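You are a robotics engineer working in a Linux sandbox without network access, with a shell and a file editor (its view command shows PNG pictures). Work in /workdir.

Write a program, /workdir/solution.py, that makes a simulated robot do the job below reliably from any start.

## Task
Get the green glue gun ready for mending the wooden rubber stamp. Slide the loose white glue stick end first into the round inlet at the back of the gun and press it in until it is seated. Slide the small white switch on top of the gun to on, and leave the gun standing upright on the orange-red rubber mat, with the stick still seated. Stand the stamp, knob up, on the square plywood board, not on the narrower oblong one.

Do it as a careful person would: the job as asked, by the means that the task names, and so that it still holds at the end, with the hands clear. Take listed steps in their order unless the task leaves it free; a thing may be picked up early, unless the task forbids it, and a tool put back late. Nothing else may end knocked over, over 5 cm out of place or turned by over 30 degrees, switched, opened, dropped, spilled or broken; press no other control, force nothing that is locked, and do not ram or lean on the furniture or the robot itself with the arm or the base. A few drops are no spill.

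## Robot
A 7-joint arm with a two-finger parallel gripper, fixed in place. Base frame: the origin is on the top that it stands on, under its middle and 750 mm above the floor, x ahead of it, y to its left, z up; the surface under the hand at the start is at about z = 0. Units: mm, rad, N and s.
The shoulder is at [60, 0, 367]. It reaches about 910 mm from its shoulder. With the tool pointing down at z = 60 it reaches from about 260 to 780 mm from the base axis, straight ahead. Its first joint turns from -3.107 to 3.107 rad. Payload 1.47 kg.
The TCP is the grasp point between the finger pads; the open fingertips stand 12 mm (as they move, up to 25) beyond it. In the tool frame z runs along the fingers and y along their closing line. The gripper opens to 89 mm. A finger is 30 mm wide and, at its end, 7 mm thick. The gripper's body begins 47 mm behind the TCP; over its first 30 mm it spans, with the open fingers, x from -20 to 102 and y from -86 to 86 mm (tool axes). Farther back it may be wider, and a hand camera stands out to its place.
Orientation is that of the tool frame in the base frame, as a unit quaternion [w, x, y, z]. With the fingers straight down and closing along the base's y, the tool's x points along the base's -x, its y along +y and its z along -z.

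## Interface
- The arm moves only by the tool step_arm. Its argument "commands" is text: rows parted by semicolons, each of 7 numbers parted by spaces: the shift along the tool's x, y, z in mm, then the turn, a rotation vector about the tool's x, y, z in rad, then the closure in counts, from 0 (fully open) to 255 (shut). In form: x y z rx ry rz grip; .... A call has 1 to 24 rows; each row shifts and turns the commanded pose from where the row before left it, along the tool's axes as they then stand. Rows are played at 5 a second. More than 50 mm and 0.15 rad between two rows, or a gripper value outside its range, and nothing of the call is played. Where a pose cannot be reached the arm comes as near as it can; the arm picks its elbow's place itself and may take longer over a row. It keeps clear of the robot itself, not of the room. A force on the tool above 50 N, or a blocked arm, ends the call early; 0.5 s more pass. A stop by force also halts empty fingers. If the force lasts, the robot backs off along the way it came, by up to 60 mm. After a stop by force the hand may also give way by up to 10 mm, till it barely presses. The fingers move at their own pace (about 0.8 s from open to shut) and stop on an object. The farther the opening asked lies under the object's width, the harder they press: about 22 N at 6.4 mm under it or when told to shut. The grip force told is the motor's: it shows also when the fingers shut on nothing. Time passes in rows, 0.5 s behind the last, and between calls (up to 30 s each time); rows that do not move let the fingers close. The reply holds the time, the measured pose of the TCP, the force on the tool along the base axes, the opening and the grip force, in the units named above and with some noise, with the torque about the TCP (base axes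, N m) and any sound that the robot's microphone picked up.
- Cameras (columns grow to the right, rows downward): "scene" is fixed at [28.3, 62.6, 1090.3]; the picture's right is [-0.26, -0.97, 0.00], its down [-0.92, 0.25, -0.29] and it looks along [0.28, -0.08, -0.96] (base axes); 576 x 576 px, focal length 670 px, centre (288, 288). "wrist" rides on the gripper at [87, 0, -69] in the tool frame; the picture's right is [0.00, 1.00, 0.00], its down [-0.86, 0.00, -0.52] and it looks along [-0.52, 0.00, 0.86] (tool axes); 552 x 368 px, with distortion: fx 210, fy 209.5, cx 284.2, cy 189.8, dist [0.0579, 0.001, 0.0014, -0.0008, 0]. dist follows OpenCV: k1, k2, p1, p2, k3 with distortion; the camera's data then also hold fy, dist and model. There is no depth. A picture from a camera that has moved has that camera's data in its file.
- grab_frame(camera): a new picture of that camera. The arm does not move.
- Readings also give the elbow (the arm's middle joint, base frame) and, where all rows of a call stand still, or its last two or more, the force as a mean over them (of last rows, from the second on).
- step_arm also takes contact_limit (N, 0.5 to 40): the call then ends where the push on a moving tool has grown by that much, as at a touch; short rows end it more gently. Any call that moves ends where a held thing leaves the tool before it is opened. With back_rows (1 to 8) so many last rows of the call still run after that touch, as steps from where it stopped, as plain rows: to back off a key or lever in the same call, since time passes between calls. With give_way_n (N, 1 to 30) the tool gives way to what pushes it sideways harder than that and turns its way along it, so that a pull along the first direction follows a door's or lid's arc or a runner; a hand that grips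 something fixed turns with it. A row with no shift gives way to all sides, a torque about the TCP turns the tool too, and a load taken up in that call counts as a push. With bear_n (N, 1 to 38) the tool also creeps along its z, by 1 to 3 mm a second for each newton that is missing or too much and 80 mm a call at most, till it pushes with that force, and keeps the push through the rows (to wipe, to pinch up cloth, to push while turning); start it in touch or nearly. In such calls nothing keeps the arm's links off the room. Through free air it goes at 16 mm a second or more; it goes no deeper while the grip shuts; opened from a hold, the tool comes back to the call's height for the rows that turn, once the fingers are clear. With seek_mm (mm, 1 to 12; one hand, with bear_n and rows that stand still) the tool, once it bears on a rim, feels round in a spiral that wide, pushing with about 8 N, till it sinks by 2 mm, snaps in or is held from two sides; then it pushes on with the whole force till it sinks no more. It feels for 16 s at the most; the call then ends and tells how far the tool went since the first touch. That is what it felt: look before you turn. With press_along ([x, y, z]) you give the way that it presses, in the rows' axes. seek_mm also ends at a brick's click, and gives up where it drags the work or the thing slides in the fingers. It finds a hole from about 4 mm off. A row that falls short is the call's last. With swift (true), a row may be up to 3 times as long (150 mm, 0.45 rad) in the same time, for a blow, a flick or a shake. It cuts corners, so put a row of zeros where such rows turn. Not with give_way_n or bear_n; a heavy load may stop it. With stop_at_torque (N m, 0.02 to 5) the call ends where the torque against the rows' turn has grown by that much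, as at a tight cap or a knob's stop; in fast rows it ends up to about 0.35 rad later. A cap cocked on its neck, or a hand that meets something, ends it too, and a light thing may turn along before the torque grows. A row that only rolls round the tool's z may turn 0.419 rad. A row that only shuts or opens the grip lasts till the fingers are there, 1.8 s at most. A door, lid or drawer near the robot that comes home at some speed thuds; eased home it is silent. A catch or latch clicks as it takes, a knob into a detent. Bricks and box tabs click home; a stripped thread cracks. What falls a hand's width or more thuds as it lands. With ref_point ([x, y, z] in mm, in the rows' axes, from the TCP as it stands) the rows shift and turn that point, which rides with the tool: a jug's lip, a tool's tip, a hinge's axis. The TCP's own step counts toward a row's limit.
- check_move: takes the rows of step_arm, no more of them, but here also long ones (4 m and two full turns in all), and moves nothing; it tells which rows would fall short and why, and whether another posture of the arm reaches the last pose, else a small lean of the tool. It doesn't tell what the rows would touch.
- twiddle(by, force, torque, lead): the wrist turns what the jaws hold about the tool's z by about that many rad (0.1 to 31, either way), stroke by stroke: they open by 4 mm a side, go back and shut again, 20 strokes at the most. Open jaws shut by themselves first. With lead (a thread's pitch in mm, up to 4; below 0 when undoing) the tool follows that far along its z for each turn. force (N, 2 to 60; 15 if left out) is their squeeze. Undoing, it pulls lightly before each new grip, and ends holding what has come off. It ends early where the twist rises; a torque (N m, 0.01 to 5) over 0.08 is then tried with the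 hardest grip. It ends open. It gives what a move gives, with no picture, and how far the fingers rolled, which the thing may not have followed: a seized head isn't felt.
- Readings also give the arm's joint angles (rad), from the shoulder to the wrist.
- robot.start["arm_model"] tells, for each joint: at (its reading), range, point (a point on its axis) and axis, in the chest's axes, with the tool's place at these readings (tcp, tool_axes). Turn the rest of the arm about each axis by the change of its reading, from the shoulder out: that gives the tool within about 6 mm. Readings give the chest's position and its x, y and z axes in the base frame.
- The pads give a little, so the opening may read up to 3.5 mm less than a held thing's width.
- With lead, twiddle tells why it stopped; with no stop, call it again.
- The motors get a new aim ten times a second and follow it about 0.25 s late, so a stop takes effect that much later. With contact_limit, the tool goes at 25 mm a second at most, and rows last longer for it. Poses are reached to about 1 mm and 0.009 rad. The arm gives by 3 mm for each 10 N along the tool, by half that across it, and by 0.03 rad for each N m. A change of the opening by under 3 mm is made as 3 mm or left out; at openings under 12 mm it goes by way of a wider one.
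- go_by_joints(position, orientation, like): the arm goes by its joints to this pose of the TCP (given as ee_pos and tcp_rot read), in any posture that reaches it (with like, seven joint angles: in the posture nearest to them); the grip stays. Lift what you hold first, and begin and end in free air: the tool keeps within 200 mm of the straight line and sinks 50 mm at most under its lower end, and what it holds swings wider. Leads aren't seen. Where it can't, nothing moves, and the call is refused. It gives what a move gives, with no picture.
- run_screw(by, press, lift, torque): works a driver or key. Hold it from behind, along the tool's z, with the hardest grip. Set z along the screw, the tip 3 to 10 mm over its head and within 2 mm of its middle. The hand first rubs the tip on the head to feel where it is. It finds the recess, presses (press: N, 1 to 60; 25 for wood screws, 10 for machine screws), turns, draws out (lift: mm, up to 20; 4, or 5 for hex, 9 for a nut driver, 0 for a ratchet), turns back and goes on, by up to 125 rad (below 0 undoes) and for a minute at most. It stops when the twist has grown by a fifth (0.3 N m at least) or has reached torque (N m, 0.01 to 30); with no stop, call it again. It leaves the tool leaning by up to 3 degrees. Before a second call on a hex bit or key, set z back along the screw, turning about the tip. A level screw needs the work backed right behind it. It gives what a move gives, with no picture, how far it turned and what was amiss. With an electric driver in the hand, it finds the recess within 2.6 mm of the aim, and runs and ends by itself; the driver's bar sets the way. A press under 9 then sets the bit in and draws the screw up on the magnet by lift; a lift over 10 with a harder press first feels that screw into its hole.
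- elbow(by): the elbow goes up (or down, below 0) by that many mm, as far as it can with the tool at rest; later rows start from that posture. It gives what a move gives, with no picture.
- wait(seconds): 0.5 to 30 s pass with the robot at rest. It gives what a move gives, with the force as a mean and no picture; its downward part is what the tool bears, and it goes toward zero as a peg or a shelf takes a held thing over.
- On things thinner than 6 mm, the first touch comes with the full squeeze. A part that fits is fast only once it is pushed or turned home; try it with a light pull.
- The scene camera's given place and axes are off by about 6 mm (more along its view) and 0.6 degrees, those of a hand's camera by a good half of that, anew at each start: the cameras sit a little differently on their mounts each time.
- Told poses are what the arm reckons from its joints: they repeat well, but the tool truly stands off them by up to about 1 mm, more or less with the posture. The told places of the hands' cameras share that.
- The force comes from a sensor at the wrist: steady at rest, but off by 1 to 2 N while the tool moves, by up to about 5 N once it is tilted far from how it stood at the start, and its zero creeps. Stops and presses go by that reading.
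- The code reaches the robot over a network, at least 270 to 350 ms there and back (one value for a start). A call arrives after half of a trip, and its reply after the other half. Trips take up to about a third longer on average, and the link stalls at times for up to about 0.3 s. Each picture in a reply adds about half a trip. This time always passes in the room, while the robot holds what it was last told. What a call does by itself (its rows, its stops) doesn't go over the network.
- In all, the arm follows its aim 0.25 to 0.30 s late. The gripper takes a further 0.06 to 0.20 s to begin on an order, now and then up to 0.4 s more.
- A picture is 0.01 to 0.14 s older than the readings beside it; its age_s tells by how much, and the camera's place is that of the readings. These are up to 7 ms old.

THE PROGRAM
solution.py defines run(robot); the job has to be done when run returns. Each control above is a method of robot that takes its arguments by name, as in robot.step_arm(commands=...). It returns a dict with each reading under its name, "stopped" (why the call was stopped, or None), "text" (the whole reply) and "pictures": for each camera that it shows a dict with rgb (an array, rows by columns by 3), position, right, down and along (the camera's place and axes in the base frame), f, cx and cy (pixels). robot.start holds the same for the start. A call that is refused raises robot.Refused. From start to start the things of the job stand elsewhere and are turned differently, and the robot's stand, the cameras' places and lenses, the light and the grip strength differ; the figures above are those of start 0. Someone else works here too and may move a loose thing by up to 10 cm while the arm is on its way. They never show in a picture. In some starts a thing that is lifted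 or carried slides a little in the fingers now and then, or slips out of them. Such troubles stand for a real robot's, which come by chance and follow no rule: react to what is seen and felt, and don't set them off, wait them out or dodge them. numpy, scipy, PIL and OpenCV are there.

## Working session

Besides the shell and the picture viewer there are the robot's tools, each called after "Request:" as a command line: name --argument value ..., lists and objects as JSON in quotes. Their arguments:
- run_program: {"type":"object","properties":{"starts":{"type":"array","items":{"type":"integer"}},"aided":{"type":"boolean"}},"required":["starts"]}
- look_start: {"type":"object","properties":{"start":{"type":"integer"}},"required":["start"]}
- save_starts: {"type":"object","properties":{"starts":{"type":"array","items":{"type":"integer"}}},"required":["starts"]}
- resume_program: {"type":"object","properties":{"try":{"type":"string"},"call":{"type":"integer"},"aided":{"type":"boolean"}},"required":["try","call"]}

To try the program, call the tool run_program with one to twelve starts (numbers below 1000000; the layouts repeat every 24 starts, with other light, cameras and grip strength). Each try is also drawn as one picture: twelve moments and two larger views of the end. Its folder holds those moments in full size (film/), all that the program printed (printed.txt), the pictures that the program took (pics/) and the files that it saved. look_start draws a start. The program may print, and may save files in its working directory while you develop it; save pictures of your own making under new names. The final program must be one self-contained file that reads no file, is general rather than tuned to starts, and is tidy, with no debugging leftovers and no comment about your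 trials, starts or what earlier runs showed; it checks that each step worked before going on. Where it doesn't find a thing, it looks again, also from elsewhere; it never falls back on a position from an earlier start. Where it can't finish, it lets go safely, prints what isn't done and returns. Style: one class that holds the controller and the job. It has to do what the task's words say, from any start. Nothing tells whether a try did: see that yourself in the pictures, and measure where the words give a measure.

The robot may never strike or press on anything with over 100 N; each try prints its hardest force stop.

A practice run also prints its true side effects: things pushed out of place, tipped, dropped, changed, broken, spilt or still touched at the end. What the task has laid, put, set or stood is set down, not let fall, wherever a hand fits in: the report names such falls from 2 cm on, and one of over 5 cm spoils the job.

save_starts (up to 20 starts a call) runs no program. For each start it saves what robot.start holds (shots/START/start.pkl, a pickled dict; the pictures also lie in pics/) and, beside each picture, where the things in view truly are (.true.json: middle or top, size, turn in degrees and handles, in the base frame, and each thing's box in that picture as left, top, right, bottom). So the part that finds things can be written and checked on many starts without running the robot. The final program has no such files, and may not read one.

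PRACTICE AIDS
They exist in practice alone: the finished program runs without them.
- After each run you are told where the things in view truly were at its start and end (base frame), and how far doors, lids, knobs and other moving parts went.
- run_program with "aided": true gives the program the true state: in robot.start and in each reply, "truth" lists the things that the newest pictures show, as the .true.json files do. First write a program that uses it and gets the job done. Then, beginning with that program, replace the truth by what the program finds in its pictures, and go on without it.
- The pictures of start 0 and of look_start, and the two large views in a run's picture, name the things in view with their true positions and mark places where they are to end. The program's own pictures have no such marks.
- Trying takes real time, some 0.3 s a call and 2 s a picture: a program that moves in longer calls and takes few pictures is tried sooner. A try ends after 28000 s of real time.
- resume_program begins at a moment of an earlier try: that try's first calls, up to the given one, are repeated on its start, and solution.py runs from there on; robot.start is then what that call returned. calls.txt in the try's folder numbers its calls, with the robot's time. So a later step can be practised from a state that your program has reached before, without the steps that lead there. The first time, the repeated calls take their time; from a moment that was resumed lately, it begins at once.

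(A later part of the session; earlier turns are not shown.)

Request:
run_program --starts '[124,125,126,127,128,129,130,131,132,133,134,135]'

```text
start 124: the program ran to its end; ended at 316 s after 232 calls; force stops 0; side effects: none; picture: runs/047_start124/film.png
truly, at the start (base frame, mm): hot melt stick middle [318.0, 78.0, 5.0], turned -135.0 degrees; glue gun inlet top [431.0, -173.0, 95.0], turned -166.0 degrees; glue gun switch middle [397.0, -185.0, 117.0], slid to 0.0 (shut 0.0, open 9.0); rubber stamp middle [194.0, 148.0, 38.0], turned -145.0 degrees; plywood coaster blank middle [198.0, 325.0, 3.0], turned 9.0 degrees; glue gun middle [448.0, -166.0, 56.0], turned 19.0 degrees; iron rest top [156.0, -227.0, 6.0], turned 122.0 degrees; silicone iron rest middle [156.0, -227.0, 3.0], turned 122.0 degrees
truly, at the end (base frame, mm): hot melt stick middle [228.0, -213.0, 100.0], turned 94.0 degrees; glue gun inlet top [178.0, -219.0, 101.0], turned -27.0 degrees; glue gun switch middle [205.0, -216.0, 123.0], slid to 9.0 (shut 0.0, open 9.0); rubber stamp middle [197.0, 326.0, 43.0], turned -125.0 degrees; plywood coaster blank middle [198.0, 326.0, 3.0], turned 9.0 degrees; glue gun middle [159.0, -221.0, 62.0], turned -174.0 degrees; iron rest top [156.0, -227.0, 6.0], turned 122.0 degrees; silicone iron rest middle [156.0, -227.0, 3.0], turned 122.0 degrees
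truly, parts that move: glue gun switch slides from 0 (shut) to 9 (open) mm: 0 at the start, 0 to 9 on the way, 9 at the end; dryer switch slides from 0 (shut) to 9 (open) mm: 0 at the start, 0 to 0 on the way, 0 at the end; glue gun trigger slides from 0 (shut) to 13 (open) mm: -0 at the start, -0 to -0 on the way, -0 at the end
The job is done.

start 125: the program ran to its end; ended at 316 s after 217 calls; force stops 0; side effects: none; picture: runs/047_start125/film.png
truly, at the start (base frame, mm): hot melt stick middle [177.0, -205.0, 5.0], turned -135.0 degrees; glue gun inlet top [242.0, -386.0, 95.0], turned 137.0 degrees; glue gun switch middle [215.0, -411.0, 117.0], slid to 0.0 (shut 0.0, open 9.0); rubber stamp middle [235.0, 20.0, 38.0], turned 129.0 degrees; plywood coaster blank middle [268.0, -81.0, 3.0], turned -146.0 degrees; glue gun middle [256.0, -373.0, 56.0], turned 42.0 degrees; iron rest top [54.0, -330.0, 6.0], turned -22.0 degrees; silicone iron rest middle [54.0, -330.0, 3.0], turned -22.0 degrees; glue drip tile middle [362.0, -274.0, 3.0], turned 49.0 degrees
truly, at the end (base frame, mm): hot melt stick middle [33.0, -395.0, 100.0], turned -21.0 degrees; glue gun inlet top [50.0, -347.0, 101.0], turned -71.0 degrees; glue gun switch middle [41.0, -373.0, 123.0], slid to 9.0 (shut 0.0, open 9.0); rubber stamp middle [270.0, -82.0, 43.0], turned 101.0 degrees; plywood coaster blank middle [268.0, -81.0, 3.0], turned -146.0 degrees; glue gun middle [56.0, -329.0, 62.0], turned 70.0 degrees; silicone iron rest middle [54.0, -330.0, 3.0], turned -22.0 degrees
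truly, parts that move: glue gun switch slides from 0 (shut) to 9 (open) mm: 0 at the start, 0 to 9 on the way, 9 at the end; dryer switch slides from 0 (shut) to 9 (open) mm: 0 at the start, 0 to 0 on the way, 0 at the end; glue pump slides from 0 (shut) to 13 (open) mm: -0 at the start, -0 to -0 on the way, -0 at the end; glue gun trigger slides from 0 (shut) to 13 (open) mm: -0 at the start, -0 to -0 on the way, -0 at the end
Setback: the fingers have missed the stick.
The job is done.

start 126: the program ran to its end; ended at 302 s after 216 calls; force stops 0; side effects: none; picture: runs/047_start126/film.png
truly, at the start (base frame, mm): hot melt stick middle [177.0, -205.0, 5.0], turned -135.0 degrees; glue gun inlet top [276.0, -434.0, 95.0], turned -137.0 degrees; glue gun switch middle [251.0, -461.0, 117.0], slid to 0.0 (shut 0.0, open 9.0); rubber stamp middle [318.0, 31.0, 38.0], turned 95.0 degrees; plywood coaster blank middle [488.0, -96.0, 3.0], turned -81.0 degrees; glue gun middle [288.0, -420.0, 56.0], turned 47.0 degrees; iron rest top [-12.0, -470.0, 6.0], turned -18.0 degrees
truly, at the end (base frame, mm): hot melt stick middle [-2.0, -540.0, 100.0], turned 2.0 degrees; glue gun inlet top [-5.0, -490.0, 101.0], turned 131.0 degrees; glue gun switch middle [-4.0, -517.0, 123.0], slid to 9.0 (shut 0.0, open 9.0); rubber stamp middle [487.0, -95.0, 43.0], turned 77.0 degrees; plywood coaster blank middle [488.0, -96.0, 3.0], turned -81.0 degrees; glue gun middle [-6.0, -471.0, 62.0], turned 93.0 degrees; silicone iron rest middle [-12.0, -470.0, 3.0], turned -18.0 degrees
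truly, parts that move: glue gun switch slides from 0 (shut) to 9 (open) mm: 0 at the start, 0 to 9 on the way, 9 at the end; dryer switch slides from 0 (shut) to 9 (open) mm: 0 at the start, 0 to 0 on the way, 0 at the end; glue pump slides from 0 (shut) to 13 (open) mm: -0 at the start, -0 to -0 on the way, -0 at the end; glue gun trigger slides from 0 (shut) to 13 (open) mm: -0 at the start, -0 to -0 on the way, -0 at the end
The job is done.

start 127: the program ran to its end; ended at 288 s after 216 calls; force stops 0; side effects: none; picture: runs/047_start127/film.png
truly, at the start (base frame, mm): hot melt stick middle [270.0, -120.0, 5.0], turned -90.0 degrees; glue gun inlet top [539.0, -252.0, 95.0], turned 163.0 degrees; glue gun switch middle [504.0, -243.0, 117.0], slid to 0.0 (shut 0.0, open 9.0); rubber stamp middle [338.0, 15.0, 38.0], turned 111.0 degrees; plywood coaster blank middle [200.0, 24.0, 3.0], turned -118.0 degrees; glue gun middle [558.0, -256.0, 56.0], turned -15.0 degrees; iron rest top [235.0, -368.0, 6.0], turned -171.0 degrees; glue pump middle [356.0, 330.0, 166.0], slid to -0.0 (shut 0.0, open 13.0); flat paste brush middle [274.0, 200.0, 87.0], turned 90.0 degrees; brush pot middle [300.0, 200.0, 40.0], turned 90.0 degrees; dryer switch middle [520.0, 95.0, 58.0], slid to 0.0 (shut 0.0, open 9.0); glue pump bottle middle [370.0, 330.0, 67.0], turned -90.0 degrees; craft dryer middle [520.0, 120.0, 27.0], turned 90.0 degrees; glue drip tile middle [450.0, -38.0, 3.0], turned 94.0 degrees; plywood offcut middle [150.0, 215.0, 2.0], turned 176.0 degrees
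truly, at the end (base frame, mm): hot melt stick middle [263.0, -429.0, 100.0], turned -155.0 degrees; glue gun inlet top [243.0, -383.0, 101.0], turned -23.0 degrees; glue gun switch middle [254.0, -408.0, 123.0], slid to 9.0 (shut 0.0, open 9.0); rubber stamp middle [201.0, 26.0, 43.0], turned 117.0 degrees; plywood coaster blank middle [200.0, 24.0, 3.0], turned -118.0 degrees; glue gun middle [235.0, -366.0, 62.0], turned 114.0 degrees; silicone iron rest middle [235.0, -368.0, 3.0], turned -171.0 degrees
truly, parts that move: glue gun switch slides from 0 (shut) to 9 (open) mm: 0 at the start, 0 to 9 on the way, 9 at the end; glue pump slides from 0 (shut) to 13 (open) mm: -0 at the start, -0 to -0 on the way, -0 at the end; dryer switch slides from 0 (shut) to 9 (open) mm: 0 at the start, 0 to 0 on the way, 0 at the end; glue gun trigger slides from 0 (shut) to 13 (open) mm: -0 at the start, -0 to -0 on the way, -0 at the end
The job is done.

start 128: the program ran to its end; ended at 302 s after 216 calls; force stops 0; side effects: none; picture: runs/047_start128/film.png
truly, at the start (base frame, mm): hot melt stick middle [177.0, -205.0, 5.0], turned -135.0 degrees; glue gun inlet top [237.0, -491.0, 95.0], turned 143.0 degrees; glue gun switch middle [259.0, -519.0, 117.0], slid to 0.0 (shut 0.0, open 9.0); rubber stamp middle [269.0, -231.0, 38.0], turned -133.0 degrees; plywood coaster blank middle [279.0, -36.0, 3.0], turned -90.0 degrees; glue gun middle [224.0, -477.0, 56.0], turned 129.0 degrees; iron rest top [-6.0, -362.0, 6.0], turned 176.0 degrees; silicone iron rest middle [-6.0, -362.0, 3.0], turned 176.0 degrees
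truly, at the end (base frame, mm): hot melt stick middle [-8.0, -433.0, 100.0], turned 0.0 degrees; glue gun inlet top [-9.0, -383.0, 101.0], turned -122.0 degrees; glue gun switch middle [-8.0, -409.0, 123.0], slid to 9.0 (shut 0.0, open 9.0); rubber stamp middle [278.0, -36.0, 43.0], turned -94.0 degrees; plywood coaster blank middle [279.0, -36.0, 3.0], turned -90.0 degrees; glue gun middle [-10.0, -364.0, 62.0], turned 92.0 degrees; iron rest top [-6.0, -362.0, 6.0], turned 176.0 degrees; silicone iron rest middle [-6.0, -362.0, 3.0], turned 176.0 degrees
truly, parts that move: glue gun switch slides from 0 (shut) to 9 (open) mm: 0 at the start, 0 to 9 on the way, 9 at the end; dryer switch slides from 0 (shut) to 9 (open) mm: 0 at the start, 0 to 0 on the way, 0 at the end; glue pump slides from 0 (shut) to 13 (open) mm: -0 at the start, -0 to -0 on the way, -0 at the end; glue gun trigger slides from 0 (shut) to 13 (open) mm: -0 at the start, -0 to -0 on the way, -0 at the end; ink pad lid turns from 0 (shut) to 180 (open) degrees: 180 at the start, 180 to 180 on the way, 180 at the end
The job is done.

start 129: the program ran to its end; ended at 357 s after 246 calls; force stops 0; side effects: none; picture: runs/047_start129/film.png
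truly, at the start (base frame, mm): hot melt stick middle [270.0, -120.0, 5.0], turned -90.0 degrees; glue gun inlet top [409.0, -214.0, 95.0], turned -20.0 degrees; glue gun switch middle [443.0, -225.0, 117.0], slid to 0.0 (shut 0.0, open 9.0); rubber stamp middle [74.0, -223.0, 38.0], turned 151.0 degrees; plywood coaster blank middle [258.0, -8.0, 3.0], turned 12.0 degrees; glue gun middle [391.0, -209.0, 56.0], turned 163.0 degrees; iron rest top [332.0, -414.0, 6.0], turned 63.0 degrees; silicone iron rest middle [332.0, -414.0, 3.0], turned 63.0 degrees; glue gun trigger middle [402.0, -212.0, 56.0], slid to -0.0 (shut 0.0, open 13.0)
truly, at the end (base frame, mm): hot melt stick middle [396.0, -438.0, 100.0], turned 68.0 degrees; glue gun inlet top [349.0, -421.0, 101.0], turned 12.0 degrees; glue gun switch middle [375.0, -430.0, 123.0], slid to 9.0 (shut 0.0, open 9.0); rubber stamp middle [256.0, -6.0, 43.0], turned -112.0 degrees; plywood coaster blank middle [258.0, -8.0, 3.0], turned 12.0 degrees; glue gun middle [332.0, -414.0, 62.0], turned 159.0 degrees; iron rest top [332.0, -414.0, 6.0], turned 63.0 degrees; silicone iron rest middle [332.0, -414.0, 3.0], turned 63.0 degrees
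truly, parts that move: glue gun switch slides from 0 (shut) to 9 (open) mm: 0 at the start, 0 to 9 on the way, 9 at the end; glue gun trigger slides from 0 (shut) to 13 (open) mm: -0 at the start, -0 to -0 on the way, -0 at the end; dryer switch slides from 0 (shut) to 9 (open) mm: 0 at the start, 0 to 0 on the way, 0 at the end; glue pump slides from 0 (shut) to 13 (open) mm: -0 at the start, -0 to -0 on the way, -0 at the end
Setback: the stamp has slipped out of the fingers.
The job is done.

start 130: the program ran to its end; ended at 294 s after 210 calls; force stops 0; side effects: none; picture: runs/047_start130/film.png
truly, at the start (base frame, mm): hot melt stick middle [318.0, 78.0, 5.0], turned -135.0 degrees; glue gun inlet top [429.0, -96.0, 95.0], turned -76.0 degrees; glue gun switch middle [442.0, -130.0, 117.0], slid to 0.0 (shut 0.0, open 9.0); rubber stamp middle [187.0, 323.0, 38.0], turned 84.0 degrees; plywood coaster blank middle [436.0, 97.0, 3.0], turned 51.0 degrees; glue gun middle [422.0, -78.0, 56.0], turned 111.0 degrees; iron rest top [232.0, -204.0, 6.0], turned -134.0 degrees
truly, at the end (base frame, mm): hot melt stick middle [281.0, -251.0, 100.0], turned -134.0 degrees; glue gun inlet top [245.0, -215.0, 101.0], turned -65.0 degrees; glue gun switch middle [265.0, -234.0, 123.0], slid to 9.0 (shut 0.0, open 9.0); rubber stamp middle [435.0, 97.0, 43.0], turned 30.0 degrees; plywood coaster blank middle [437.0, 97.0, 3.0], turned 51.0 degrees; glue gun middle [231.0, -203.0, 62.0], turned 136.0 degrees; silicone iron rest middle [232.0, -204.0, 3.0], turned -134.0 degrees
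truly, parts that move: glue gun switch slides from 0 (shut) to 9 (open) mm: 0 at the start, 0 to 9 on the way, 9 at the end; glue gun trigger slides from 0 (shut) to 13 (open) mm: -0 at the start, -0 to -0 on the way, -0 at the end; dryer switch slides from 0 (shut) to 9 (open) mm: 0 at the start, 0 to 0 on the way, 0 at the end; glue pump slides from 0 (shut) to 13 (open) mm: -0 at the start, -0 to -0 on the way, -0 at the end
The job is done.

start 131: the program ran to its end; ended at 281 s after 205 calls; force stops 0; side effects: none; picture: runs/047_start131/film.png
truly, at the start (base frame, mm): hot melt stick middle [220.0, 280.0, 5.0], turned -90.0 degrees; glue gun inlet top [472.0, 190.0, 95.0], turned -175.0 degrees; glue gun switch middle [499.0, 166.0, 117.0], slid to 0.0 (shut 0.0, open 9.0); rubber stamp middle [232.0, 386.0, 38.0], turned -101.0 degrees; plywood coaster blank middle [72.0, 338.0, 3.0], turned -147.0 degrees; glue gun middle [458.0, 202.0, 56.0], turned 138.0 degrees; iron rest top [456.0, -41.0, 6.0], turned 55.0 degrees
truly, at the end (base frame, mm): hot melt stick middle [513.0, -81.0, 100.0], turned -126.0 degrees; glue gun inlet top [473.0, -51.0, 101.0], turned -159.0 degrees; glue gun switch middle [495.0, -66.0, 123.0], slid to 9.0 (shut 0.0, open 9.0); rubber stamp middle [71.0, 339.0, 43.0], turned -79.0 degrees; plywood coaster blank middle [72.0, 338.0, 3.0], turned -147.0 degrees; glue gun middle [457.0, -40.0, 62.0], turned 144.0 degrees; silicone iron rest middle [456.0, -41.0, 3.0], turned 55.0 degrees
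truly, parts that move: glue gun switch slides from 0 (shut) to 9 (open) mm: 0 at the start, 0 to 9 on the way, 9 at the end; dryer switch slides from 0 (shut) to 9 (open) mm: 0 at the start, 0 to 0 on the way, 0 at the end; glue gun trigger slides from 0 (shut) to 13 (open) mm: -0 at the start, -0 to -0 on the way, -0 at the end
The job is done.

start 132: the program ran to its end; ended at 383 s after 277 calls; force stops 0; side effects: none; picture: runs/047_start132/film.png
truly, at the start (base frame, mm): hot melt stick middle [270.0, -120.0, 5.0], turned -90.0 degrees; glue gun inlet top [436.0, -181.0, 95.0], turned 44.0 degrees; glue gun switch middle [463.0, -156.0, 117.0], slid to 0.0 (shut 0.0, open 9.0); rubber stamp middle [158.0, -224.0, 38.0], turned -131.0 degrees; plywood coaster blank middle [165.0, 330.0, 3.0], turned 106.0 degrees; glue gun middle [422.0, -194.0, 56.0], turned -138.0 degrees; iron rest top [390.0, -378.0, 6.0], turned -99.0 degrees; glue drip tile middle [450.0, -38.0, 3.0], turned 94.0 degrees; dryer switch middle [520.0, 95.0, 58.0], slid to 0.0 (shut 0.0, open 9.0); flat paste brush middle [274.0, 200.0, 87.0], turned 90.0 degrees; craft dryer middle [520.0, 120.0, 27.0], turned 90.0 degrees
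truly, at the end (base frame, mm): hot melt stick middle [459.0, -384.0, 100.0], turned 85.0 degrees; glue gun inlet top [409.0, -380.0, 101.0], turned -54.0 degrees; glue gun switch middle [436.0, -381.0, 123.0], slid to 9.0 (shut 0.0, open 9.0); rubber stamp middle [165.0, 327.0, 43.0], turned 11.0 degrees; plywood coaster blank middle [165.0, 330.0, 3.0], turned 106.0 degrees; glue gun middle [390.0, -379.0, 62.0], turned 177.0 degrees; silicone iron rest middle [390.0, -378.0, 3.0], turned -99.0 degrees; glue drip tile middle [450.0, -38.0, 3.0], turned 94.0 degrees
truly, parts that move: glue gun switch slides from 0 (shut) to 9 (open) mm: 0 at the start, 0 to 9 on the way, 9 at the end; dryer switch slides from 0 (shut) to 9 (open) mm: 0 at the start, 0 to 0 on the way, 0 at the end; glue pump slides from 0 (shut) to 13 (open) mm: -0 at the start, -0 to -0 on the way, -0 at the end; glue gun trigger slides from 0 (shut) to 13 (open) mm: -0 at the start, -0 to -0 on the way, -0 at the end; ink pad lid turns from 0 (shut) to 180 (open) degrees: 180 at the start, 180 to 180 on the way, 180 at the end
Setback: the stamp has slipped out of the fingers.
The job is done.

start 133: the program ran to its end; ended at 368 s after 248 calls; force stops 0; side effects: none; picture: runs/047_start133/film.png
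truly, at the start (base frame, mm): hot melt stick middle [247.0, 7.0, 5.0], turned -135.0 degrees; glue gun inlet top [379.0, -219.0, 95.0], turned 147.0 degrees; glue gun switch middle [415.0, -221.0, 117.0], slid to 0.0 (shut 0.0, open 9.0); rubber stamp middle [178.0, 98.0, 38.0], turned 143.0 degrees; plywood coaster blank middle [309.0, 57.0, 3.0], turned 28.0 degrees; glue gun middle [360.0, -219.0, 56.0], turned 178.0 degrees; iron rest top [99.0, -246.0, 6.0], turned -131.0 degrees; dryer switch middle [576.0, -18.0, 58.0], slid to 0.0 (shut 0.0, open 9.0); glue drip tile middle [433.0, -62.0, 3.0], turned 49.0 degrees; craft dryer middle [594.0, 0.0, 27.0], turned 45.0 degrees
truly, at the end (base frame, mm): hot melt stick middle [160.0, -291.0, 100.0], turned -124.0 degrees; glue gun inlet top [119.0, -262.0, 101.0], turned -143.0 degrees; glue gun switch middle [141.0, -277.0, 123.0], slid to 9.0 (shut 0.0, open 9.0); rubber stamp middle [308.0, 59.0, 43.0], turned 115.0 degrees; plywood coaster blank middle [309.0, 57.0, 3.0], turned 28.0 degrees; glue gun middle [103.0, -251.0, 62.0], turned 146.0 degrees; iron rest top [99.0, -246.0, 6.0], turned -131.0 degrees; silicone iron rest middle [99.0, -246.0, 3.0], turned -131.0 degrees
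truly, parts that move: glue gun switch slides from 0 (shut) to 9 (open) mm: 0 at the start, 0 to 9 on the way, 9 at the end; dryer switch slides from 0 (shut) to 9 (open) mm: 0 at the start, 0 to 0 on the way, 0 at the end; glue gun trigger slides from 0 (shut) to 13 (open) mm: -0 at the start, -0 to -0 on the way, -0 at the end; glue pump slides from 0 (shut) to 13 (open) mm: -0 at the start, -0 to -0 on the way, -0 at the end
Setback: the stamp has slipped out of the fingers.
The job is done.

start 134: the program ran to its end; ended at 292 s after 206 calls; force stops 0; side effects: none; picture: runs/047_start134/film.png
truly, at the start (base frame, mm): hot melt stick middle [170.0, 280.0, 5.0], turned -90.0 degrees; glue gun inlet top [370.0, 199.0, 95.0], turned -75.0 degrees; glue gun switch middle [381.0, 164.0, 117.0], slid to 0.0 (shut 0.0, open 9.0); rubber stamp middle [194.0, 336.0, 38.0], turned -16.0 degrees; plywood coaster blank middle [174.0, 420.0, 3.0], turned 175.0 degrees; glue gun middle [364.0, 217.0, 56.0], turned 107.0 degrees; iron rest top [373.0, 1.0, 6.0], turned -112.0 degrees; glue drip tile middle [350.0, 362.0, 3.0], turned 94.0 degrees; silicone iron rest middle [373.0, 1.0, 3.0], turned -112.0 degrees
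truly, at the end (base frame, mm): hot melt stick middle [435.0, -23.0, 100.0], turned 67.0 degrees; glue gun inlet top [388.0, -5.0, 101.0], turned -12.0 degrees; glue gun switch middle [414.0, -15.0, 123.0], slid to 9.0 (shut 0.0, open 9.0); rubber stamp middle [174.0, 419.0, 43.0], turned -10.0 degrees; plywood coaster blank middle [174.0, 420.0, 3.0], turned 175.0 degrees; glue gun middle [371.0, 2.0, 62.0], turned 159.0 degrees; silicone iron rest middle [373.0, 1.0, 3.0], turned -112.0 degrees
truly, parts that move: glue gun switch slides from 0 (shut) to 9 (open) mm: 0 at the start, 0 to 9 on the way, 9 at the end; dryer switch slides from 0 (shut) to 9 (open) mm: 0 at the start, 0 to 0 on the way, 0 at the end; glue gun trigger slides from 0 (shut) to 13 (open) mm: -0 at the start, -0 to -0 on the way, -0 at the end
The job is done.

start 135: the program ran to its end; ended at 321 s after 218 calls; force stops 0; side effects: none; picture: runs/047_start135/film.png
truly, at the start (base frame, mm): hot melt stick middle [270.0, -120.0, 5.0], turned -90.0 degrees; glue gun inlet top [326.0, -229.0, 95.0], turned -18.0 degrees; glue gun switch middle [359.0, -245.0, 117.0], slid to 0.0 (shut 0.0, open 9.0); rubber stamp middle [59.0, -180.0, 38.0], turned -83.0 degrees; plywood coaster blank middle [309.0, 71.0, 3.0], turned -97.0 degrees; glue gun middle [309.0, -221.0, 56.0], turned 154.0 degrees; iron rest top [333.0, -414.0, 6.0], turned -77.0 degrees; silicone iron rest middle [333.0, -414.0, 3.0], turned -77.0 degrees
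truly, at the end (base frame, mm): hot melt stick middle [399.0, -400.0, 100.0], turned -76.0 degrees; glue gun inlet top [351.0, -411.0, 101.0], turned 23.0 degrees; glue gun switch middle [377.0, -405.0, 123.0], slid to 9.0 (shut 0.0, open 9.0); rubber stamp middle [307.0, 71.0, 43.0], turned 24.0 degrees; plywood coaster blank middle [309.0, 71.0, 3.0], turned -97.0 degrees; glue gun middle [332.0, -416.0, 62.0], turned -167.0 degrees; iron rest top [333.0, -414.0, 6.0], turned -77.0 degrees; silicone iron rest middle [333.0, -414.0, 3.0], turned -77.0 degrees; glue drip tile middle [450.0, -38.0, 3.0], turned 94.0 degrees
truly, parts that move: glue gun switch slides from 0 (shut) to 9 (open) mm: 0 at the start, 0 to 9 on the way, 9 at the end; dryer switch slides from 0 (shut) to 9 (open) mm: 0 at the start, 0 to 0 on the way, 0 at the end; glue pump slides from 0 (shut) to 13 (open) mm: -0 at the start, -0 to -0 on the way, -0 at the end; glue gun trigger slides from 0 (shut) to 13 (open) mm: -0 at the start, -0 to -0 on the way, -0 at the end
The job is done.
```

Request:
run_program --starts '[136,137,138,139,140,141,142,143,144,145,146,147]'

```text
start 136: the program ran to its end; ended at 317 s after 233 calls; force stops 0; side effects: none; picture: runs/048_start136/film.png
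truly, at the start (base frame, mm): hot melt stick middle [318.0, 78.0, 5.0], turned -135.0 degrees; glue gun inlet top [429.0, -96.0, 95.0], turned 159.0 degrees; glue gun switch middle [394.0, -84.0, 117.0], slid to 0.0 (shut 0.0, open 9.0); rubber stamp middle [197.0, 218.0, 38.0], turned 21.0 degrees; plywood coaster blank middle [378.0, 153.0, 3.0], turned 116.0 degrees; glue gun middle [447.0, -102.0, 56.0], turned -19.0 degrees; iron rest top [197.0, -196.0, 6.0], turned -162.0 degrees
truly, at the end (base frame, mm): hot melt stick middle [220.0, -262.0, 100.0], turned -162.0 degrees; glue gun inlet top [204.0, -214.0, 101.0], turned -57.0 degrees; glue gun switch middle [213.0, -239.0, 123.0], slid to 9.0 (shut 0.0, open 9.0); rubber stamp middle [377.0, 154.0, 43.0], turned -11.0 degrees; plywood coaster blank middle [378.0, 153.0, 3.0], turned 116.0 degrees; glue gun middle [198.0, -196.0, 62.0], turned 108.0 degrees; iron rest top [197.0, -196.0, 6.0], turned -162.0 degrees; silicone iron rest middle [197.0, -196.0, 3.0], turned -162.0 degrees
truly, parts that move: glue gun switch slides from 0 (shut) to 9 (open) mm: 0 at the start, 0 to 9 on the way, 9 at the end; glue gun trigger slides from 0 (shut) to 13 (open) mm: -0 at the start, -0 to -0 on the way, -0 at the end; dryer switch slides from 0 (shut) to 9 (open) mm: 0 at the start, 0 to 0 on the way, 0 at the end
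Setback: the fingers have missed the stick.
The job is done.

start 137: the program ran to its end; ended at 289 s after 205 calls; force stops 0; side effects: none; picture: runs/048_start137/film.png
truly, at the start (base frame, mm): hot melt stick middle [270.0, -120.0, 5.0], turned -90.0 degrees; glue gun inlet top [371.0, -286.0, 95.0], turned -12.0 degrees; glue gun switch middle [407.0, -292.0, 117.0], slid to 0.0 (shut 0.0, open 9.0); rubber stamp middle [205.0, -187.0, 38.0], turned -70.0 degrees; plywood coaster blank middle [302.0, 67.0, 3.0], turned -21.0 degrees; glue gun middle [353.0, -283.0, 56.0], turned 170.0 degrees; iron rest top [367.0, -451.0, 6.0], turned -93.0 degrees
truly, at the end (base frame, mm): hot melt stick middle [436.0, -455.0, 100.0], turned -93.0 degrees; glue gun inlet top [386.0, -452.0, 101.0], turned 18.0 degrees; glue gun switch middle [413.0, -454.0, 123.0], slid to 9.0 (shut 0.0, open 9.0); rubber stamp middle [302.0, 67.0, 43.0], turned -3.0 degrees; plywood coaster blank middle [302.0, 67.0, 3.0], turned -21.0 degrees; glue gun middle [367.0, -452.0, 62.0], turned 177.0 degrees; iron rest top [367.0, -451.0, 6.0], turned -93.0 degrees; silicone iron rest middle [367.0, -451.0, 3.0], turned -93.0 degrees; glue drip tile middle [450.0, -38.0, 3.0], turned 94.0 degrees
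truly, parts that move: glue gun switch slides from 0 (shut) to 9 (open) mm: 0 at the start, 0 to 9 on the way, 9 at the end; dryer switch slides from 0 (shut) to 9 (open) mm: 0 at the start, 0 to 0 on the way, 0 at the end; glue pump slides from 0 (shut) to 13 (open) mm: -0 at the start, -0 to -0 on the way, -0 at the end; glue gun trigger slides from 0 (shut) to 13 (open) mm: -0 at the start, -0 to -0 on the way, -0 at the end
The job is done.

start 138: the program ran to its end; ended at 274 s after 213 calls; force stops 0; side effects: none; picture: runs/048_start138/film.png
truly, at the start (base frame, mm): hot melt stick middle [318.0, 78.0, 5.0], turned -135.0 degrees; glue gun inlet top [324.0, -126.0, 95.0], turned 122.0 degrees; glue gun switch middle [304.0, -96.0, 117.0], slid to 0.0 (shut 0.0, open 9.0); rubber stamp middle [163.0, 437.0, 38.0], turned -9.0 degrees; plywood coaster blank middle [190.0, 277.0, 3.0], turned 21.0 degrees; glue gun middle [335.0, -141.0, 56.0], turned -56.0 degrees; iron rest top [204.0, -237.0, 6.0], turned 41.0 degrees; silicone iron rest middle [204.0, -237.0, 3.0], turned 41.0 degrees
truly, at the end (base frame, mm): hot melt stick middle [251.0, -293.0, 100.0], turned -140.0 degrees; glue gun inlet top [219.0, -254.0, 101.0], turned -55.0 degrees; glue gun switch middle [237.0, -274.0, 123.0], slid to 9.0 (shut 0.0, open 9.0); rubber stamp middle [189.0, 278.0, 43.0], turned -21.0 degrees; plywood coaster blank middle [190.0, 277.0, 3.0], turned 21.0 degrees; glue gun middle [207.0, -239.0, 62.0], turned 130.0 degrees; silicone iron rest middle [204.0, -237.0, 3.0], turned 41.0 degrees
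truly, parts that move: glue gun switch slides from 0 (shut) to 9 (open) mm: 0 at the start, 0 to 9 on the way, 9 at the end; dryer switch slides from 0 (shut) to 9 (open) mm: 0 at the start, 0 to 0 on the way, 0 at the end; glue gun trigger slides from 0 (shut) to 13 (open) mm: -0 at the start, -0 to -0 on the way, -0 at the end
The job is done.

start 139: the program ran to its end; ended at 292 s after 222 calls; force stops 0; side effects: none; picture: runs/048_start139/film.png
truly, at the start (base frame, mm): hot melt stick middle [170.0, 280.0, 5.0], turned -90.0 degrees; glue gun inlet top [401.0, 165.0, 95.0], turned 152.0 degrees; glue gun switch middle [367.0, 176.0, 117.0], slid to 0.0 (shut 0.0, open 9.0); rubber stamp middle [204.0, 371.0, 38.0], turned 162.0 degrees; plywood coaster blank middle [307.0, 482.0, 3.0], turned -153.0 degrees; glue gun middle [420.0, 159.0, 56.0], turned -19.0 degrees; iron rest top [376.0, -46.0, 6.0], turned -132.0 degrees
truly, at the end (base frame, mm): hot melt stick middle [427.0, -90.0, 100.0], turned -131.0 degrees; glue gun inlet top [390.0, -57.0, 101.0], turned -42.0 degrees; glue gun switch middle [410.0, -75.0, 123.0], slid to 9.0 (shut 0.0, open 9.0); rubber stamp middle [306.0, 481.0, 43.0], turned 156.0 degrees; plywood coaster blank middle [307.0, 482.0, 3.0], turned -153.0 degrees; glue gun middle [376.0, -44.0, 62.0], turned 138.0 degrees; iron rest top [376.0, -46.0, 6.0], turned -132.0 degrees; silicone iron rest middle [376.0, -46.0, 3.0], turned -132.0 degrees
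truly, parts that move: glue gun switch slides from 0 (shut) to 9 (open) mm: 0 at the start, 0 to 9 on the way, 9 at the end; glue gun trigger slides from 0 (shut) to 13 (open) mm: -0 at the start, -0 to -0 on the way, -0 at the end; dryer switch slides from 0 (shut) to 9 (open) mm: 0 at the start, 0 to 0 on the way, 0 at the end; glue pump slides from 0 (shut) to 13 (open) mm: -0 at the start, -0 to -0 on the way, -0 at the end
The job is done.

start 140: the program ran to its end; ended at 305 s after 222 calls; force stops 0; side effects: none; picture: runs/048_start140/film.png
truly, at the start (base frame, mm): hot melt stick middle [270.0, -120.0, 5.0], turned -90.0 degrees; glue gun inlet top [522.0, -247.0, 95.0], turned -105.0 degrees; glue gun switch middle [517.0, -282.0, 117.0], slid to 0.0 (shut 0.0, open 9.0); rubber stamp middle [96.0, -198.0, 38.0], turned -142.0 degrees; plywood coaster blank middle [309.0, -5.0, 3.0], turned 30.0 degrees; glue gun middle [525.0, -228.0, 56.0], turned 81.0 degrees; iron rest top [249.0, -342.0, 6.0], turned -102.0 degrees; glue pump middle [356.0, 330.0, 166.0], slid to -0.0 (shut 0.0, open 13.0); flat paste brush middle [274.0, 200.0, 87.0], turned 90.0 degrees; dryer switch middle [520.0, 95.0, 58.0], slid to 0.0 (shut 0.0, open 9.0)
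truly, at the end (base frame, mm): hot melt stick middle [315.0, -357.0, 100.0], turned -101.0 degrees; glue gun inlet top [266.0, -346.0, 101.0], turned 0.0 degrees; glue gun switch middle [292.0, -352.0, 123.0], slid to 9.0 (shut 0.0, open 9.0); rubber stamp middle [306.0, -5.0, 43.0], turned -64.0 degrees; plywood coaster blank middle [309.0, -5.0, 3.0], turned 30.0 degrees; glue gun middle [247.0, -342.0, 62.0], turned 168.0 degrees; silicone iron rest middle [249.0, -342.0, 3.0], turned -102.0 degrees
truly, parts that move: glue gun switch slides from 0 (shut) to 9 (open) mm: 0 at the start, 0 to 9 on the way, 9 at the end; glue pump slides from 0 (shut) to 13 (open) mm: -0 at the start, -0 to -0 on the way, -0 at the end; dryer switch slides from 0 (shut) to 9 (open) mm: 0 at the start, 0 to 0 on the way, 0 at the end; glue gun trigger slides from 0 (shut) to 13 (open) mm: -0 at the start, -0 to -0 on the way, -0 at the end
The job is done.

start 141: the program ran to its end; ended at 311 s after 235 calls; force stops 0; side effects: none; picture: runs/048_start141/film.png
truly, at the start (base frame, mm): hot melt stick middle [270.0, -120.0, 5.0], turned -90.0 degrees; glue gun inlet top [423.0, -212.0, 95.0], turned -169.0 degrees; glue gun switch middle [388.0, -220.0, 117.0], slid to 0.0 (shut 0.0, open 9.0); rubber stamp middle [0.0, -197.0, 38.0], turned 69.0 degrees; plywood coaster blank middle [312.0, 22.0, 3.0], turned -140.0 degrees; glue gun middle [441.0, -207.0, 56.0], turned 13.0 degrees; iron rest top [364.0, -441.0, 6.0], turned 117.0 degrees
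truly, at the end (base frame, mm): hot melt stick middle [424.0, -411.0, 100.0], turned 116.0 degrees; glue gun inlet top [380.0, -434.0, 101.0], turned 8.0 degrees; glue gun switch middle [404.0, -422.0, 123.0], slid to 9.0 (shut 0.0, open 9.0); rubber stamp middle [312.0, 23.0, 43.0], turned -180.0 degrees; plywood coaster blank middle [312.0, 22.0, 3.0], turned -140.0 degrees; glue gun middle [363.0, -443.0, 62.0], turned -153.0 degrees; iron rest top [364.0, -441.0, 6.0], turned 117.0 degrees; silicone iron rest middle [364.0, -441.0, 3.0], turned 117.0 degrees; glue drip tile middle [450.0, -38.0, 3.0], turned 94.0 degrees
truly, parts that move: glue gun switch slides from 0 (shut) to 9 (open) mm: 0 at the start, 0 to 9 on the way, 9 at the end; dryer switch slides from 0 (shut) to 9 (open) mm: 0 at the start, 0 to 0 on the way, 0 at the end; glue pump slides from 0 (shut) to 13 (open) mm: -0 at the start, -0 to -0 on the way, -0 at the end; glue gun trigger slides from 0 (shut) to 13 (open) mm: -0 at the start, -0 to -0 on the way, -0 at the end
The job is done.

start 142: the program ran to its end; ended at 328 s after 229 calls; force stops 0; side effects: none; picture: runs/048_start142/film.png
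truly, at the start (base frame, mm): hot melt stick middle [354.0, 42.0, 5.0], turned -135.0 degrees; glue gun inlet top [372.0, -109.0, 95.0], turned -19.0 degrees; glue gun switch middle [406.0, -120.0, 117.0], slid to 0.0 (shut 0.0, open 9.0); rubber stamp middle [190.0, 47.0, 38.0], turned -26.0 degrees; plywood coaster blank middle [277.0, 165.0, 3.0], turned 61.0 degrees; glue gun middle [354.0, -103.0, 56.0], turned 162.0 degrees; iron rest top [226.0, -281.0, 6.0], turned -39.0 degrees; glue gun trigger middle [365.0, -107.0, 56.0], slid to -0.0 (shut 0.0, open 13.0); flat paste brush middle [583.0, 266.0, 87.0], turned 45.0 degrees
truly, at the end (base frame, mm): hot melt stick middle [278.0, -234.0, 100.0], turned 128.0 degrees; glue gun inlet top [238.0, -265.0, 101.0], turned 39.0 degrees; glue gun switch middle [260.0, -248.0, 123.0], slid to 9.0 (shut 0.0, open 9.0); rubber stamp middle [276.0, 163.0, 43.0], turned -10.0 degrees; plywood coaster blank middle [277.0, 165.0, 3.0], turned 61.0 degrees; glue gun middle [223.0, -276.0, 62.0], turned -143.0 degrees; iron rest top [226.0, -281.0, 6.0], turned -39.0 degrees; silicone iron rest middle [226.0, -281.0, 3.0], turned -39.0 degrees
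truly, parts that move: glue gun switch slides from 0 (shut) to 9 (open) mm: 0 at the start, 0 to 9 on the way, 9 at the end; glue gun trigger slides from 0 (shut) to 13 (open) mm: -0 at the start, -0 to -0 on the way, -0 at the end; dryer switch slides from 0 (shut) to 9 (open) mm: 0 at the start, 0 to 0 on the way, 0 at the end
Setback: the fingers have missed the stick.
The job is done.

start 143: the program ran to its end; ended at 324 s after 227 calls; force stops 0; side effects: none; picture: runs/048_start143/film.png
truly, at the start (base frame, mm): hot melt stick middle [283.0, 42.0, 5.0], turned -135.0 degrees; glue gun inlet top [439.0, -196.0, 95.0], turned 111.0 degrees; glue gun switch middle [426.0, -162.0, 117.0], slid to 0.0 (shut 0.0, open 9.0); rubber stamp middle [218.0, 24.0, 38.0], turned 53.0 degrees; plywood coaster blank middle [373.0, 105.0, 3.0], turned -79.0 degrees; glue gun middle [446.0, -213.0, 56.0], turned -70.0 degrees; iron rest top [161.0, -272.0, 6.0], turned 36.0 degrees; glue gun trigger middle [441.0, -203.0, 56.0], slid to -0.0 (shut 0.0, open 13.0); silicone iron rest middle [161.0, -272.0, 3.0], turned 36.0 degrees
truly, at the end (base frame, mm): hot melt stick middle [202.0, -331.0, 100.0], turned -143.0 degrees; glue gun inlet top [173.0, -290.0, 101.0], turned -111.0 degrees; glue gun switch middle [189.0, -312.0, 123.0], slid to 9.0 (shut 0.0, open 9.0); rubber stamp middle [374.0, 105.0, 43.0], turned 63.0 degrees; plywood coaster blank middle [373.0, 105.0, 3.0], turned -79.0 degrees; glue gun middle [162.0, -275.0, 62.0], turned 126.0 degrees; iron rest top [161.0, -272.0, 6.0], turned 36.0 degrees; silicone iron rest middle [161.0, -272.0, 3.0], turned 36.0 degrees
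truly, parts that move: glue gun switch slides from 0 (shut) to 9 (open) mm: 0 at the start, 0 to 9 on the way, 9 at the end; glue gun trigger slides from 0 (shut) to 13 (open) mm: -0 at the start, -0 to -0 on the way, -0 at the end; dryer switch slides from 0 (shut) to 9 (open) mm: 0 at the start, 0 to 0 on the way, 0 at the end
The job is done.

start 144: the program ran to its end; ended at 317 s after 220 calls; force stops 0; side effects: none; picture: runs/048_start144/film.png
truly, at the start (base frame, mm): hot melt stick middle [318.0, 78.0, 5.0], turned -135.0 degrees; glue gun inlet top [472.0, -164.0, 95.0], turned 120.0 degrees; glue gun switch middle [507.0, -173.0, 117.0], slid to 0.0 (shut 0.0, open 9.0); rubber stamp middle [154.0, 327.0, 38.0], turned 56.0 degrees; plywood coaster blank middle [479.0, 204.0, 3.0], turned 72.0 degrees; glue gun middle [454.0, -159.0, 56.0], turned 165.0 degrees; iron rest top [187.0, -189.0, 6.0], turned 43.0 degrees; glue drip tile middle [503.0, 8.0, 3.0], turned 49.0 degrees; silicone iron rest middle [187.0, -189.0, 3.0], turned 43.0 degrees
truly, at the end (base frame, mm): hot melt stick middle [261.0, -242.0, 100.0], turned 42.0 degrees; glue gun inlet top [226.0, -205.0, 101.0], turned -12.0 degrees; glue gun switch middle [245.0, -225.0, 123.0], slid to 9.0 (shut 0.0, open 9.0); rubber stamp middle [480.0, 206.0, 43.0], turned -73.0 degrees; plywood coaster blank middle [479.0, 204.0, 3.0], turned 72.0 degrees; glue gun middle [213.0, -192.0, 62.0], turned 134.0 degrees; silicone iron rest middle [187.0, -189.0, 3.0], turned 43.0 degrees
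truly, parts that move: glue gun switch slides from 0 (shut) to 9 (open) mm: 0 at the start, 0 to 9 on the way, 9 at the end; glue gun trigger slides from 0 (shut) to 13 (open) mm: -0 at the start, -0 to -0 on the way, -0 at the end; dryer switch slides from 0 (shut) to 9 (open) mm: 0 at the start, 0 to 0 on the way, 0 at the end
The job is done.

start 145: the program ran to its end; ended at 331 s after 235 calls; force stops 0; side effects: none; picture: runs/048_start145/film.png
truly, at the start (base frame, mm): hot melt stick middle [220.0, 280.0, 5.0], turned -90.0 degrees; glue gun inlet top [420.0, 196.0, 95.0], turned -26.0 degrees; glue gun switch middle [455.0, 185.0, 117.0], slid to 0.0 (shut 0.0, open 9.0); rubber stamp middle [84.0, 427.0, 38.0], turned -9.0 degrees; plywood coaster blank middle [256.0, 376.0, 3.0], turned -151.0 degrees; glue gun middle [402.0, 201.0, 56.0], turned 162.0 degrees; iron rest top [350.0, -36.0, 6.0], turned -152.0 degrees; glue gun trigger middle [413.0, 198.0, 56.0], slid to -0.0 (shut 0.0, open 13.0); silicone iron rest middle [350.0, -36.0, 3.0], turned -152.0 degrees
truly, at the end (base frame, mm): hot melt stick middle [398.0, -85.0, 100.0], turned -137.0 degrees; glue gun inlet top [365.0, -48.0, 101.0], turned -41.0 degrees; glue gun switch middle [383.0, -67.0, 123.0], slid to 9.0 (shut 0.0, open 9.0); rubber stamp middle [254.0, 377.0, 43.0], turned -34.0 degrees; plywood coaster blank middle [256.0, 376.0, 3.0], turned -152.0 degrees; glue gun middle [351.0, -34.0, 62.0], turned 133.0 degrees; silicone iron rest middle [350.0, -36.0, 3.0], turned -152.0 degrees
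truly, parts that move: glue gun switch slides from 0 (shut) to 9 (open) mm: 0 at the start, 0 to 9 on the way, 9 at the end; glue gun trigger slides from 0 (shut) to 13 (open) mm: -0 at the start, -0 to -0 on the way, -0 at the end; dryer switch slides from 0 (shut) to 9 (open) mm: 0 at the start, 0 to 0 on the way, 0 at the end
Setback: the stamp has slipped out of the fingers.
The job is done.

start 146: the program ran to its end; ended at 342 s after 239 calls; force stops 0; side effects: none; picture: runs/048_start146/film.png
truly, at the start (base frame, mm): hot melt stick middle [283.0, 42.0, 5.0], turned -135.0 degrees; glue gun inlet top [391.0, -129.0, 95.0], turned 22.0 degrees; glue gun switch middle [425.0, -116.0, 117.0], slid to 0.0 (shut 0.0, open 9.0); rubber stamp middle [219.0, 246.0, 38.0], turned 1.0 degrees; plywood coaster blank middle [422.0, 149.0, 3.0], turned -93.0 degrees; glue gun middle [374.0, -137.0, 56.0], turned -159.0 degrees
truly, at the end (base frame, mm): hot melt stick middle [174.0, -190.0, 100.0], turned -60.0 degrees; glue gun inlet top [131.0, -215.0, 101.0], turned -11.0 degrees; glue gun switch middle [154.0, -202.0, 123.0], slid to 9.0 (shut 0.0, open 9.0); rubber stamp middle [421.0, 149.0, 43.0], turned -40.0 degrees; plywood coaster blank middle [422.0, 149.0, 3.0], turned -93.0 degrees; glue gun middle [114.0, -225.0, 62.0], turned -151.0 degrees; iron rest top [112.0, -226.0, 6.0], turned 143.0 degrees; glue gun trigger middle [124.0, -219.0, 62.0], slid to -0.0 (shut 0.0, open 13.0); silicone iron rest middle [112.0, -226.0, 3.0], turned 143.0 degrees
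truly, parts that move: glue gun switch slides from 0 (shut) to 9 (open) mm: 0 at the start, 0 to 9 on the way, 9 at the end; glue gun trigger slides from 0 (shut) to 13 (open) mm: -0 at the start, -0 to -0 on the way, -0 at the end; dryer switch slides from 0 (shut) to 9 (open) mm: 0 at the start, 0 to 0 on the way, 0 at the end; glue pump slides from 0 (shut) to 13 (open) mm: -0 at the start, -0 to -0 on the way, -0 at the end
Setback: the stamp has slipped out of the fingers.
The job is done.

start 147: the program ran to its end; ended at 299 s after 218 calls; force stops 0; side effects: none; picture: runs/048_start147/film.png
truly, at the start (base frame, mm): hot melt stick middle [280.0, -220.0, 5.0], turned 180.0 degrees; glue gun inlet top [150.0, -378.0, 95.0], turned 63.0 degrees; glue gun switch middle [118.0, -360.0, 117.0], slid to 0.0 (shut 0.0, open 9.0); rubber stamp middle [502.0, -142.0, 38.0], turned -26.0 degrees; plywood coaster blank middle [420.0, -252.0, 3.0], turned 52.0 degrees; glue gun middle [166.0, -387.0, 56.0], turned -29.0 degrees; iron rest top [-4.0, -220.0, 6.0], turned 98.0 degrees; flat paste brush middle [600.0, -224.0, 87.0], turned 0.0 degrees; blank gift card middle [520.0, 0.0, 0.0], its own corners [[462.0, -46.0, 0.0], [588.0, -28.0, 0.0], [577.0, 47.0, 0.0], [451.0, 29.0, 0.0]], 100% lying open; brush pot middle [600.0, -250.0, 40.0], turned 0.0 degrees
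truly, at the end (base frame, mm): hot melt stick middle [-68.0, -250.0, 100.0], turned 112.0 degrees; glue gun inlet top [-22.0, -230.0, 101.0], turned -104.0 degrees; glue gun switch middle [-46.0, -241.0, 123.0], slid to 9.0 (shut 0.0, open 9.0); rubber stamp middle [421.0, -251.0, 43.0], turned -44.0 degrees; plywood coaster blank middle [420.0, -252.0, 3.0], turned 52.0 degrees; glue gun middle [-4.0, -222.0, 62.0], turned 24.0 degrees; silicone iron rest middle [-4.0, -220.0, 3.0], turned 98.0 degrees
truly, parts that move: glue gun switch slides from 0 (shut) to 9 (open) mm: 0 at the start, 0 to 9 on the way, 9 at the end; dryer switch slides from 0 (shut) to 9 (open) mm: 0 at the start, 0 to 0 on the way, 0 at the end; glue gun trigger slides from 0 (shut) to 13 (open) mm: -0 at the start, -0 to -0 on the way, -0 at the end; glue pump slides from 0 (shut) to 13 (open) mm: -0 at the start, -0 to -0 on the way, -0 at the end
The job is done.
```

View /workdir/runs/047_start132/film.png

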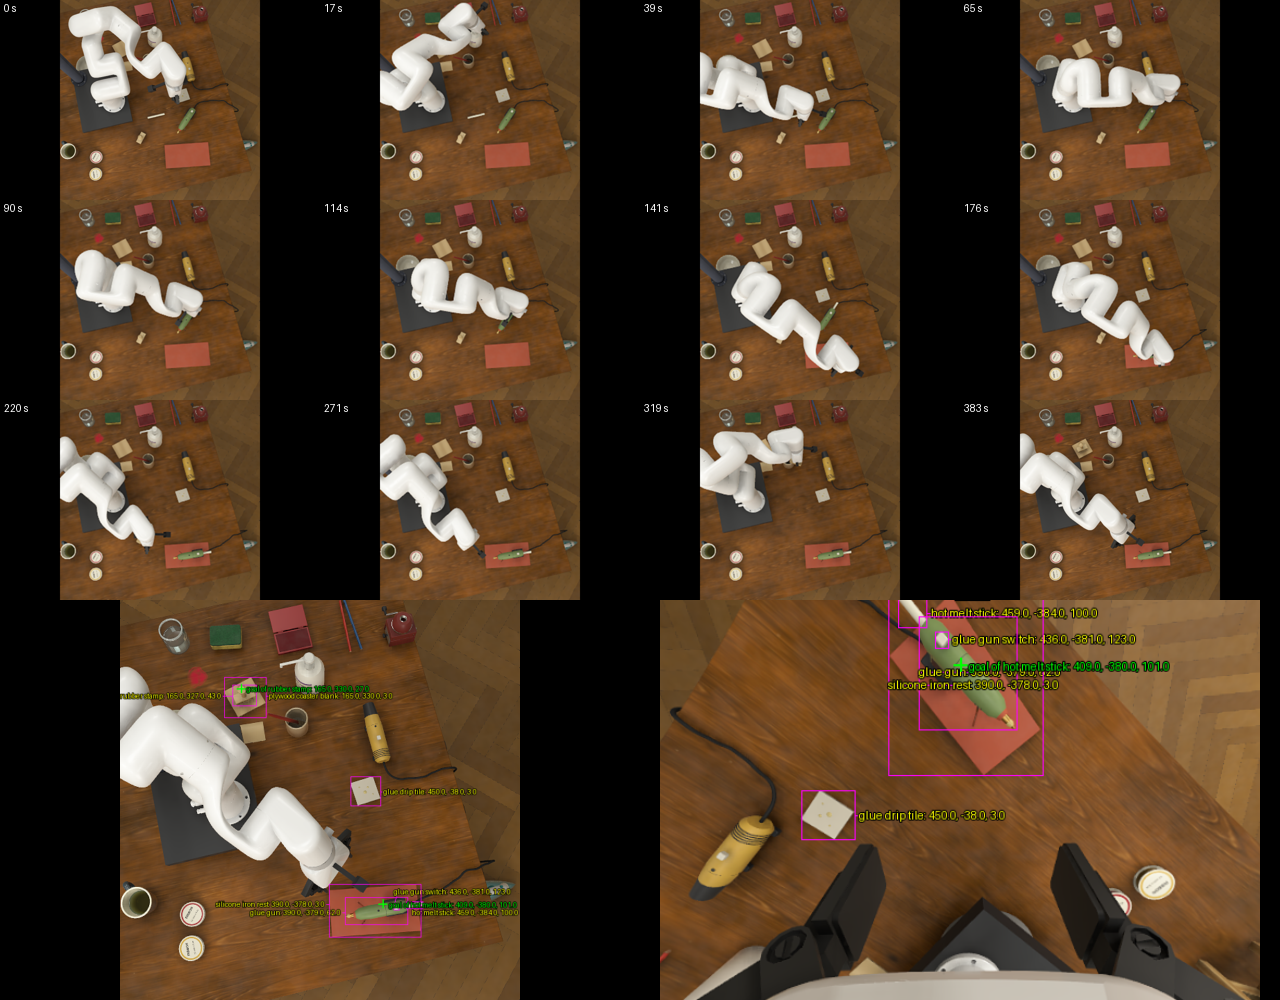

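```bash
cd /workdir
for s in 047_start129 047_start132 047_start133 048_start145 048_start146; do echo $s; wc -l runs/$s/calls.txt; done
```

```text
047_start129
244 runs/047_start129/calls.txt
047_start132
276 runs/047_start132/calls.txt
047_start133
247 runs/047_start133/calls.txt
048_start145
235 runs/048_start145/calls.txt
048_start146
239 runs/048_start146/calls.txt
```

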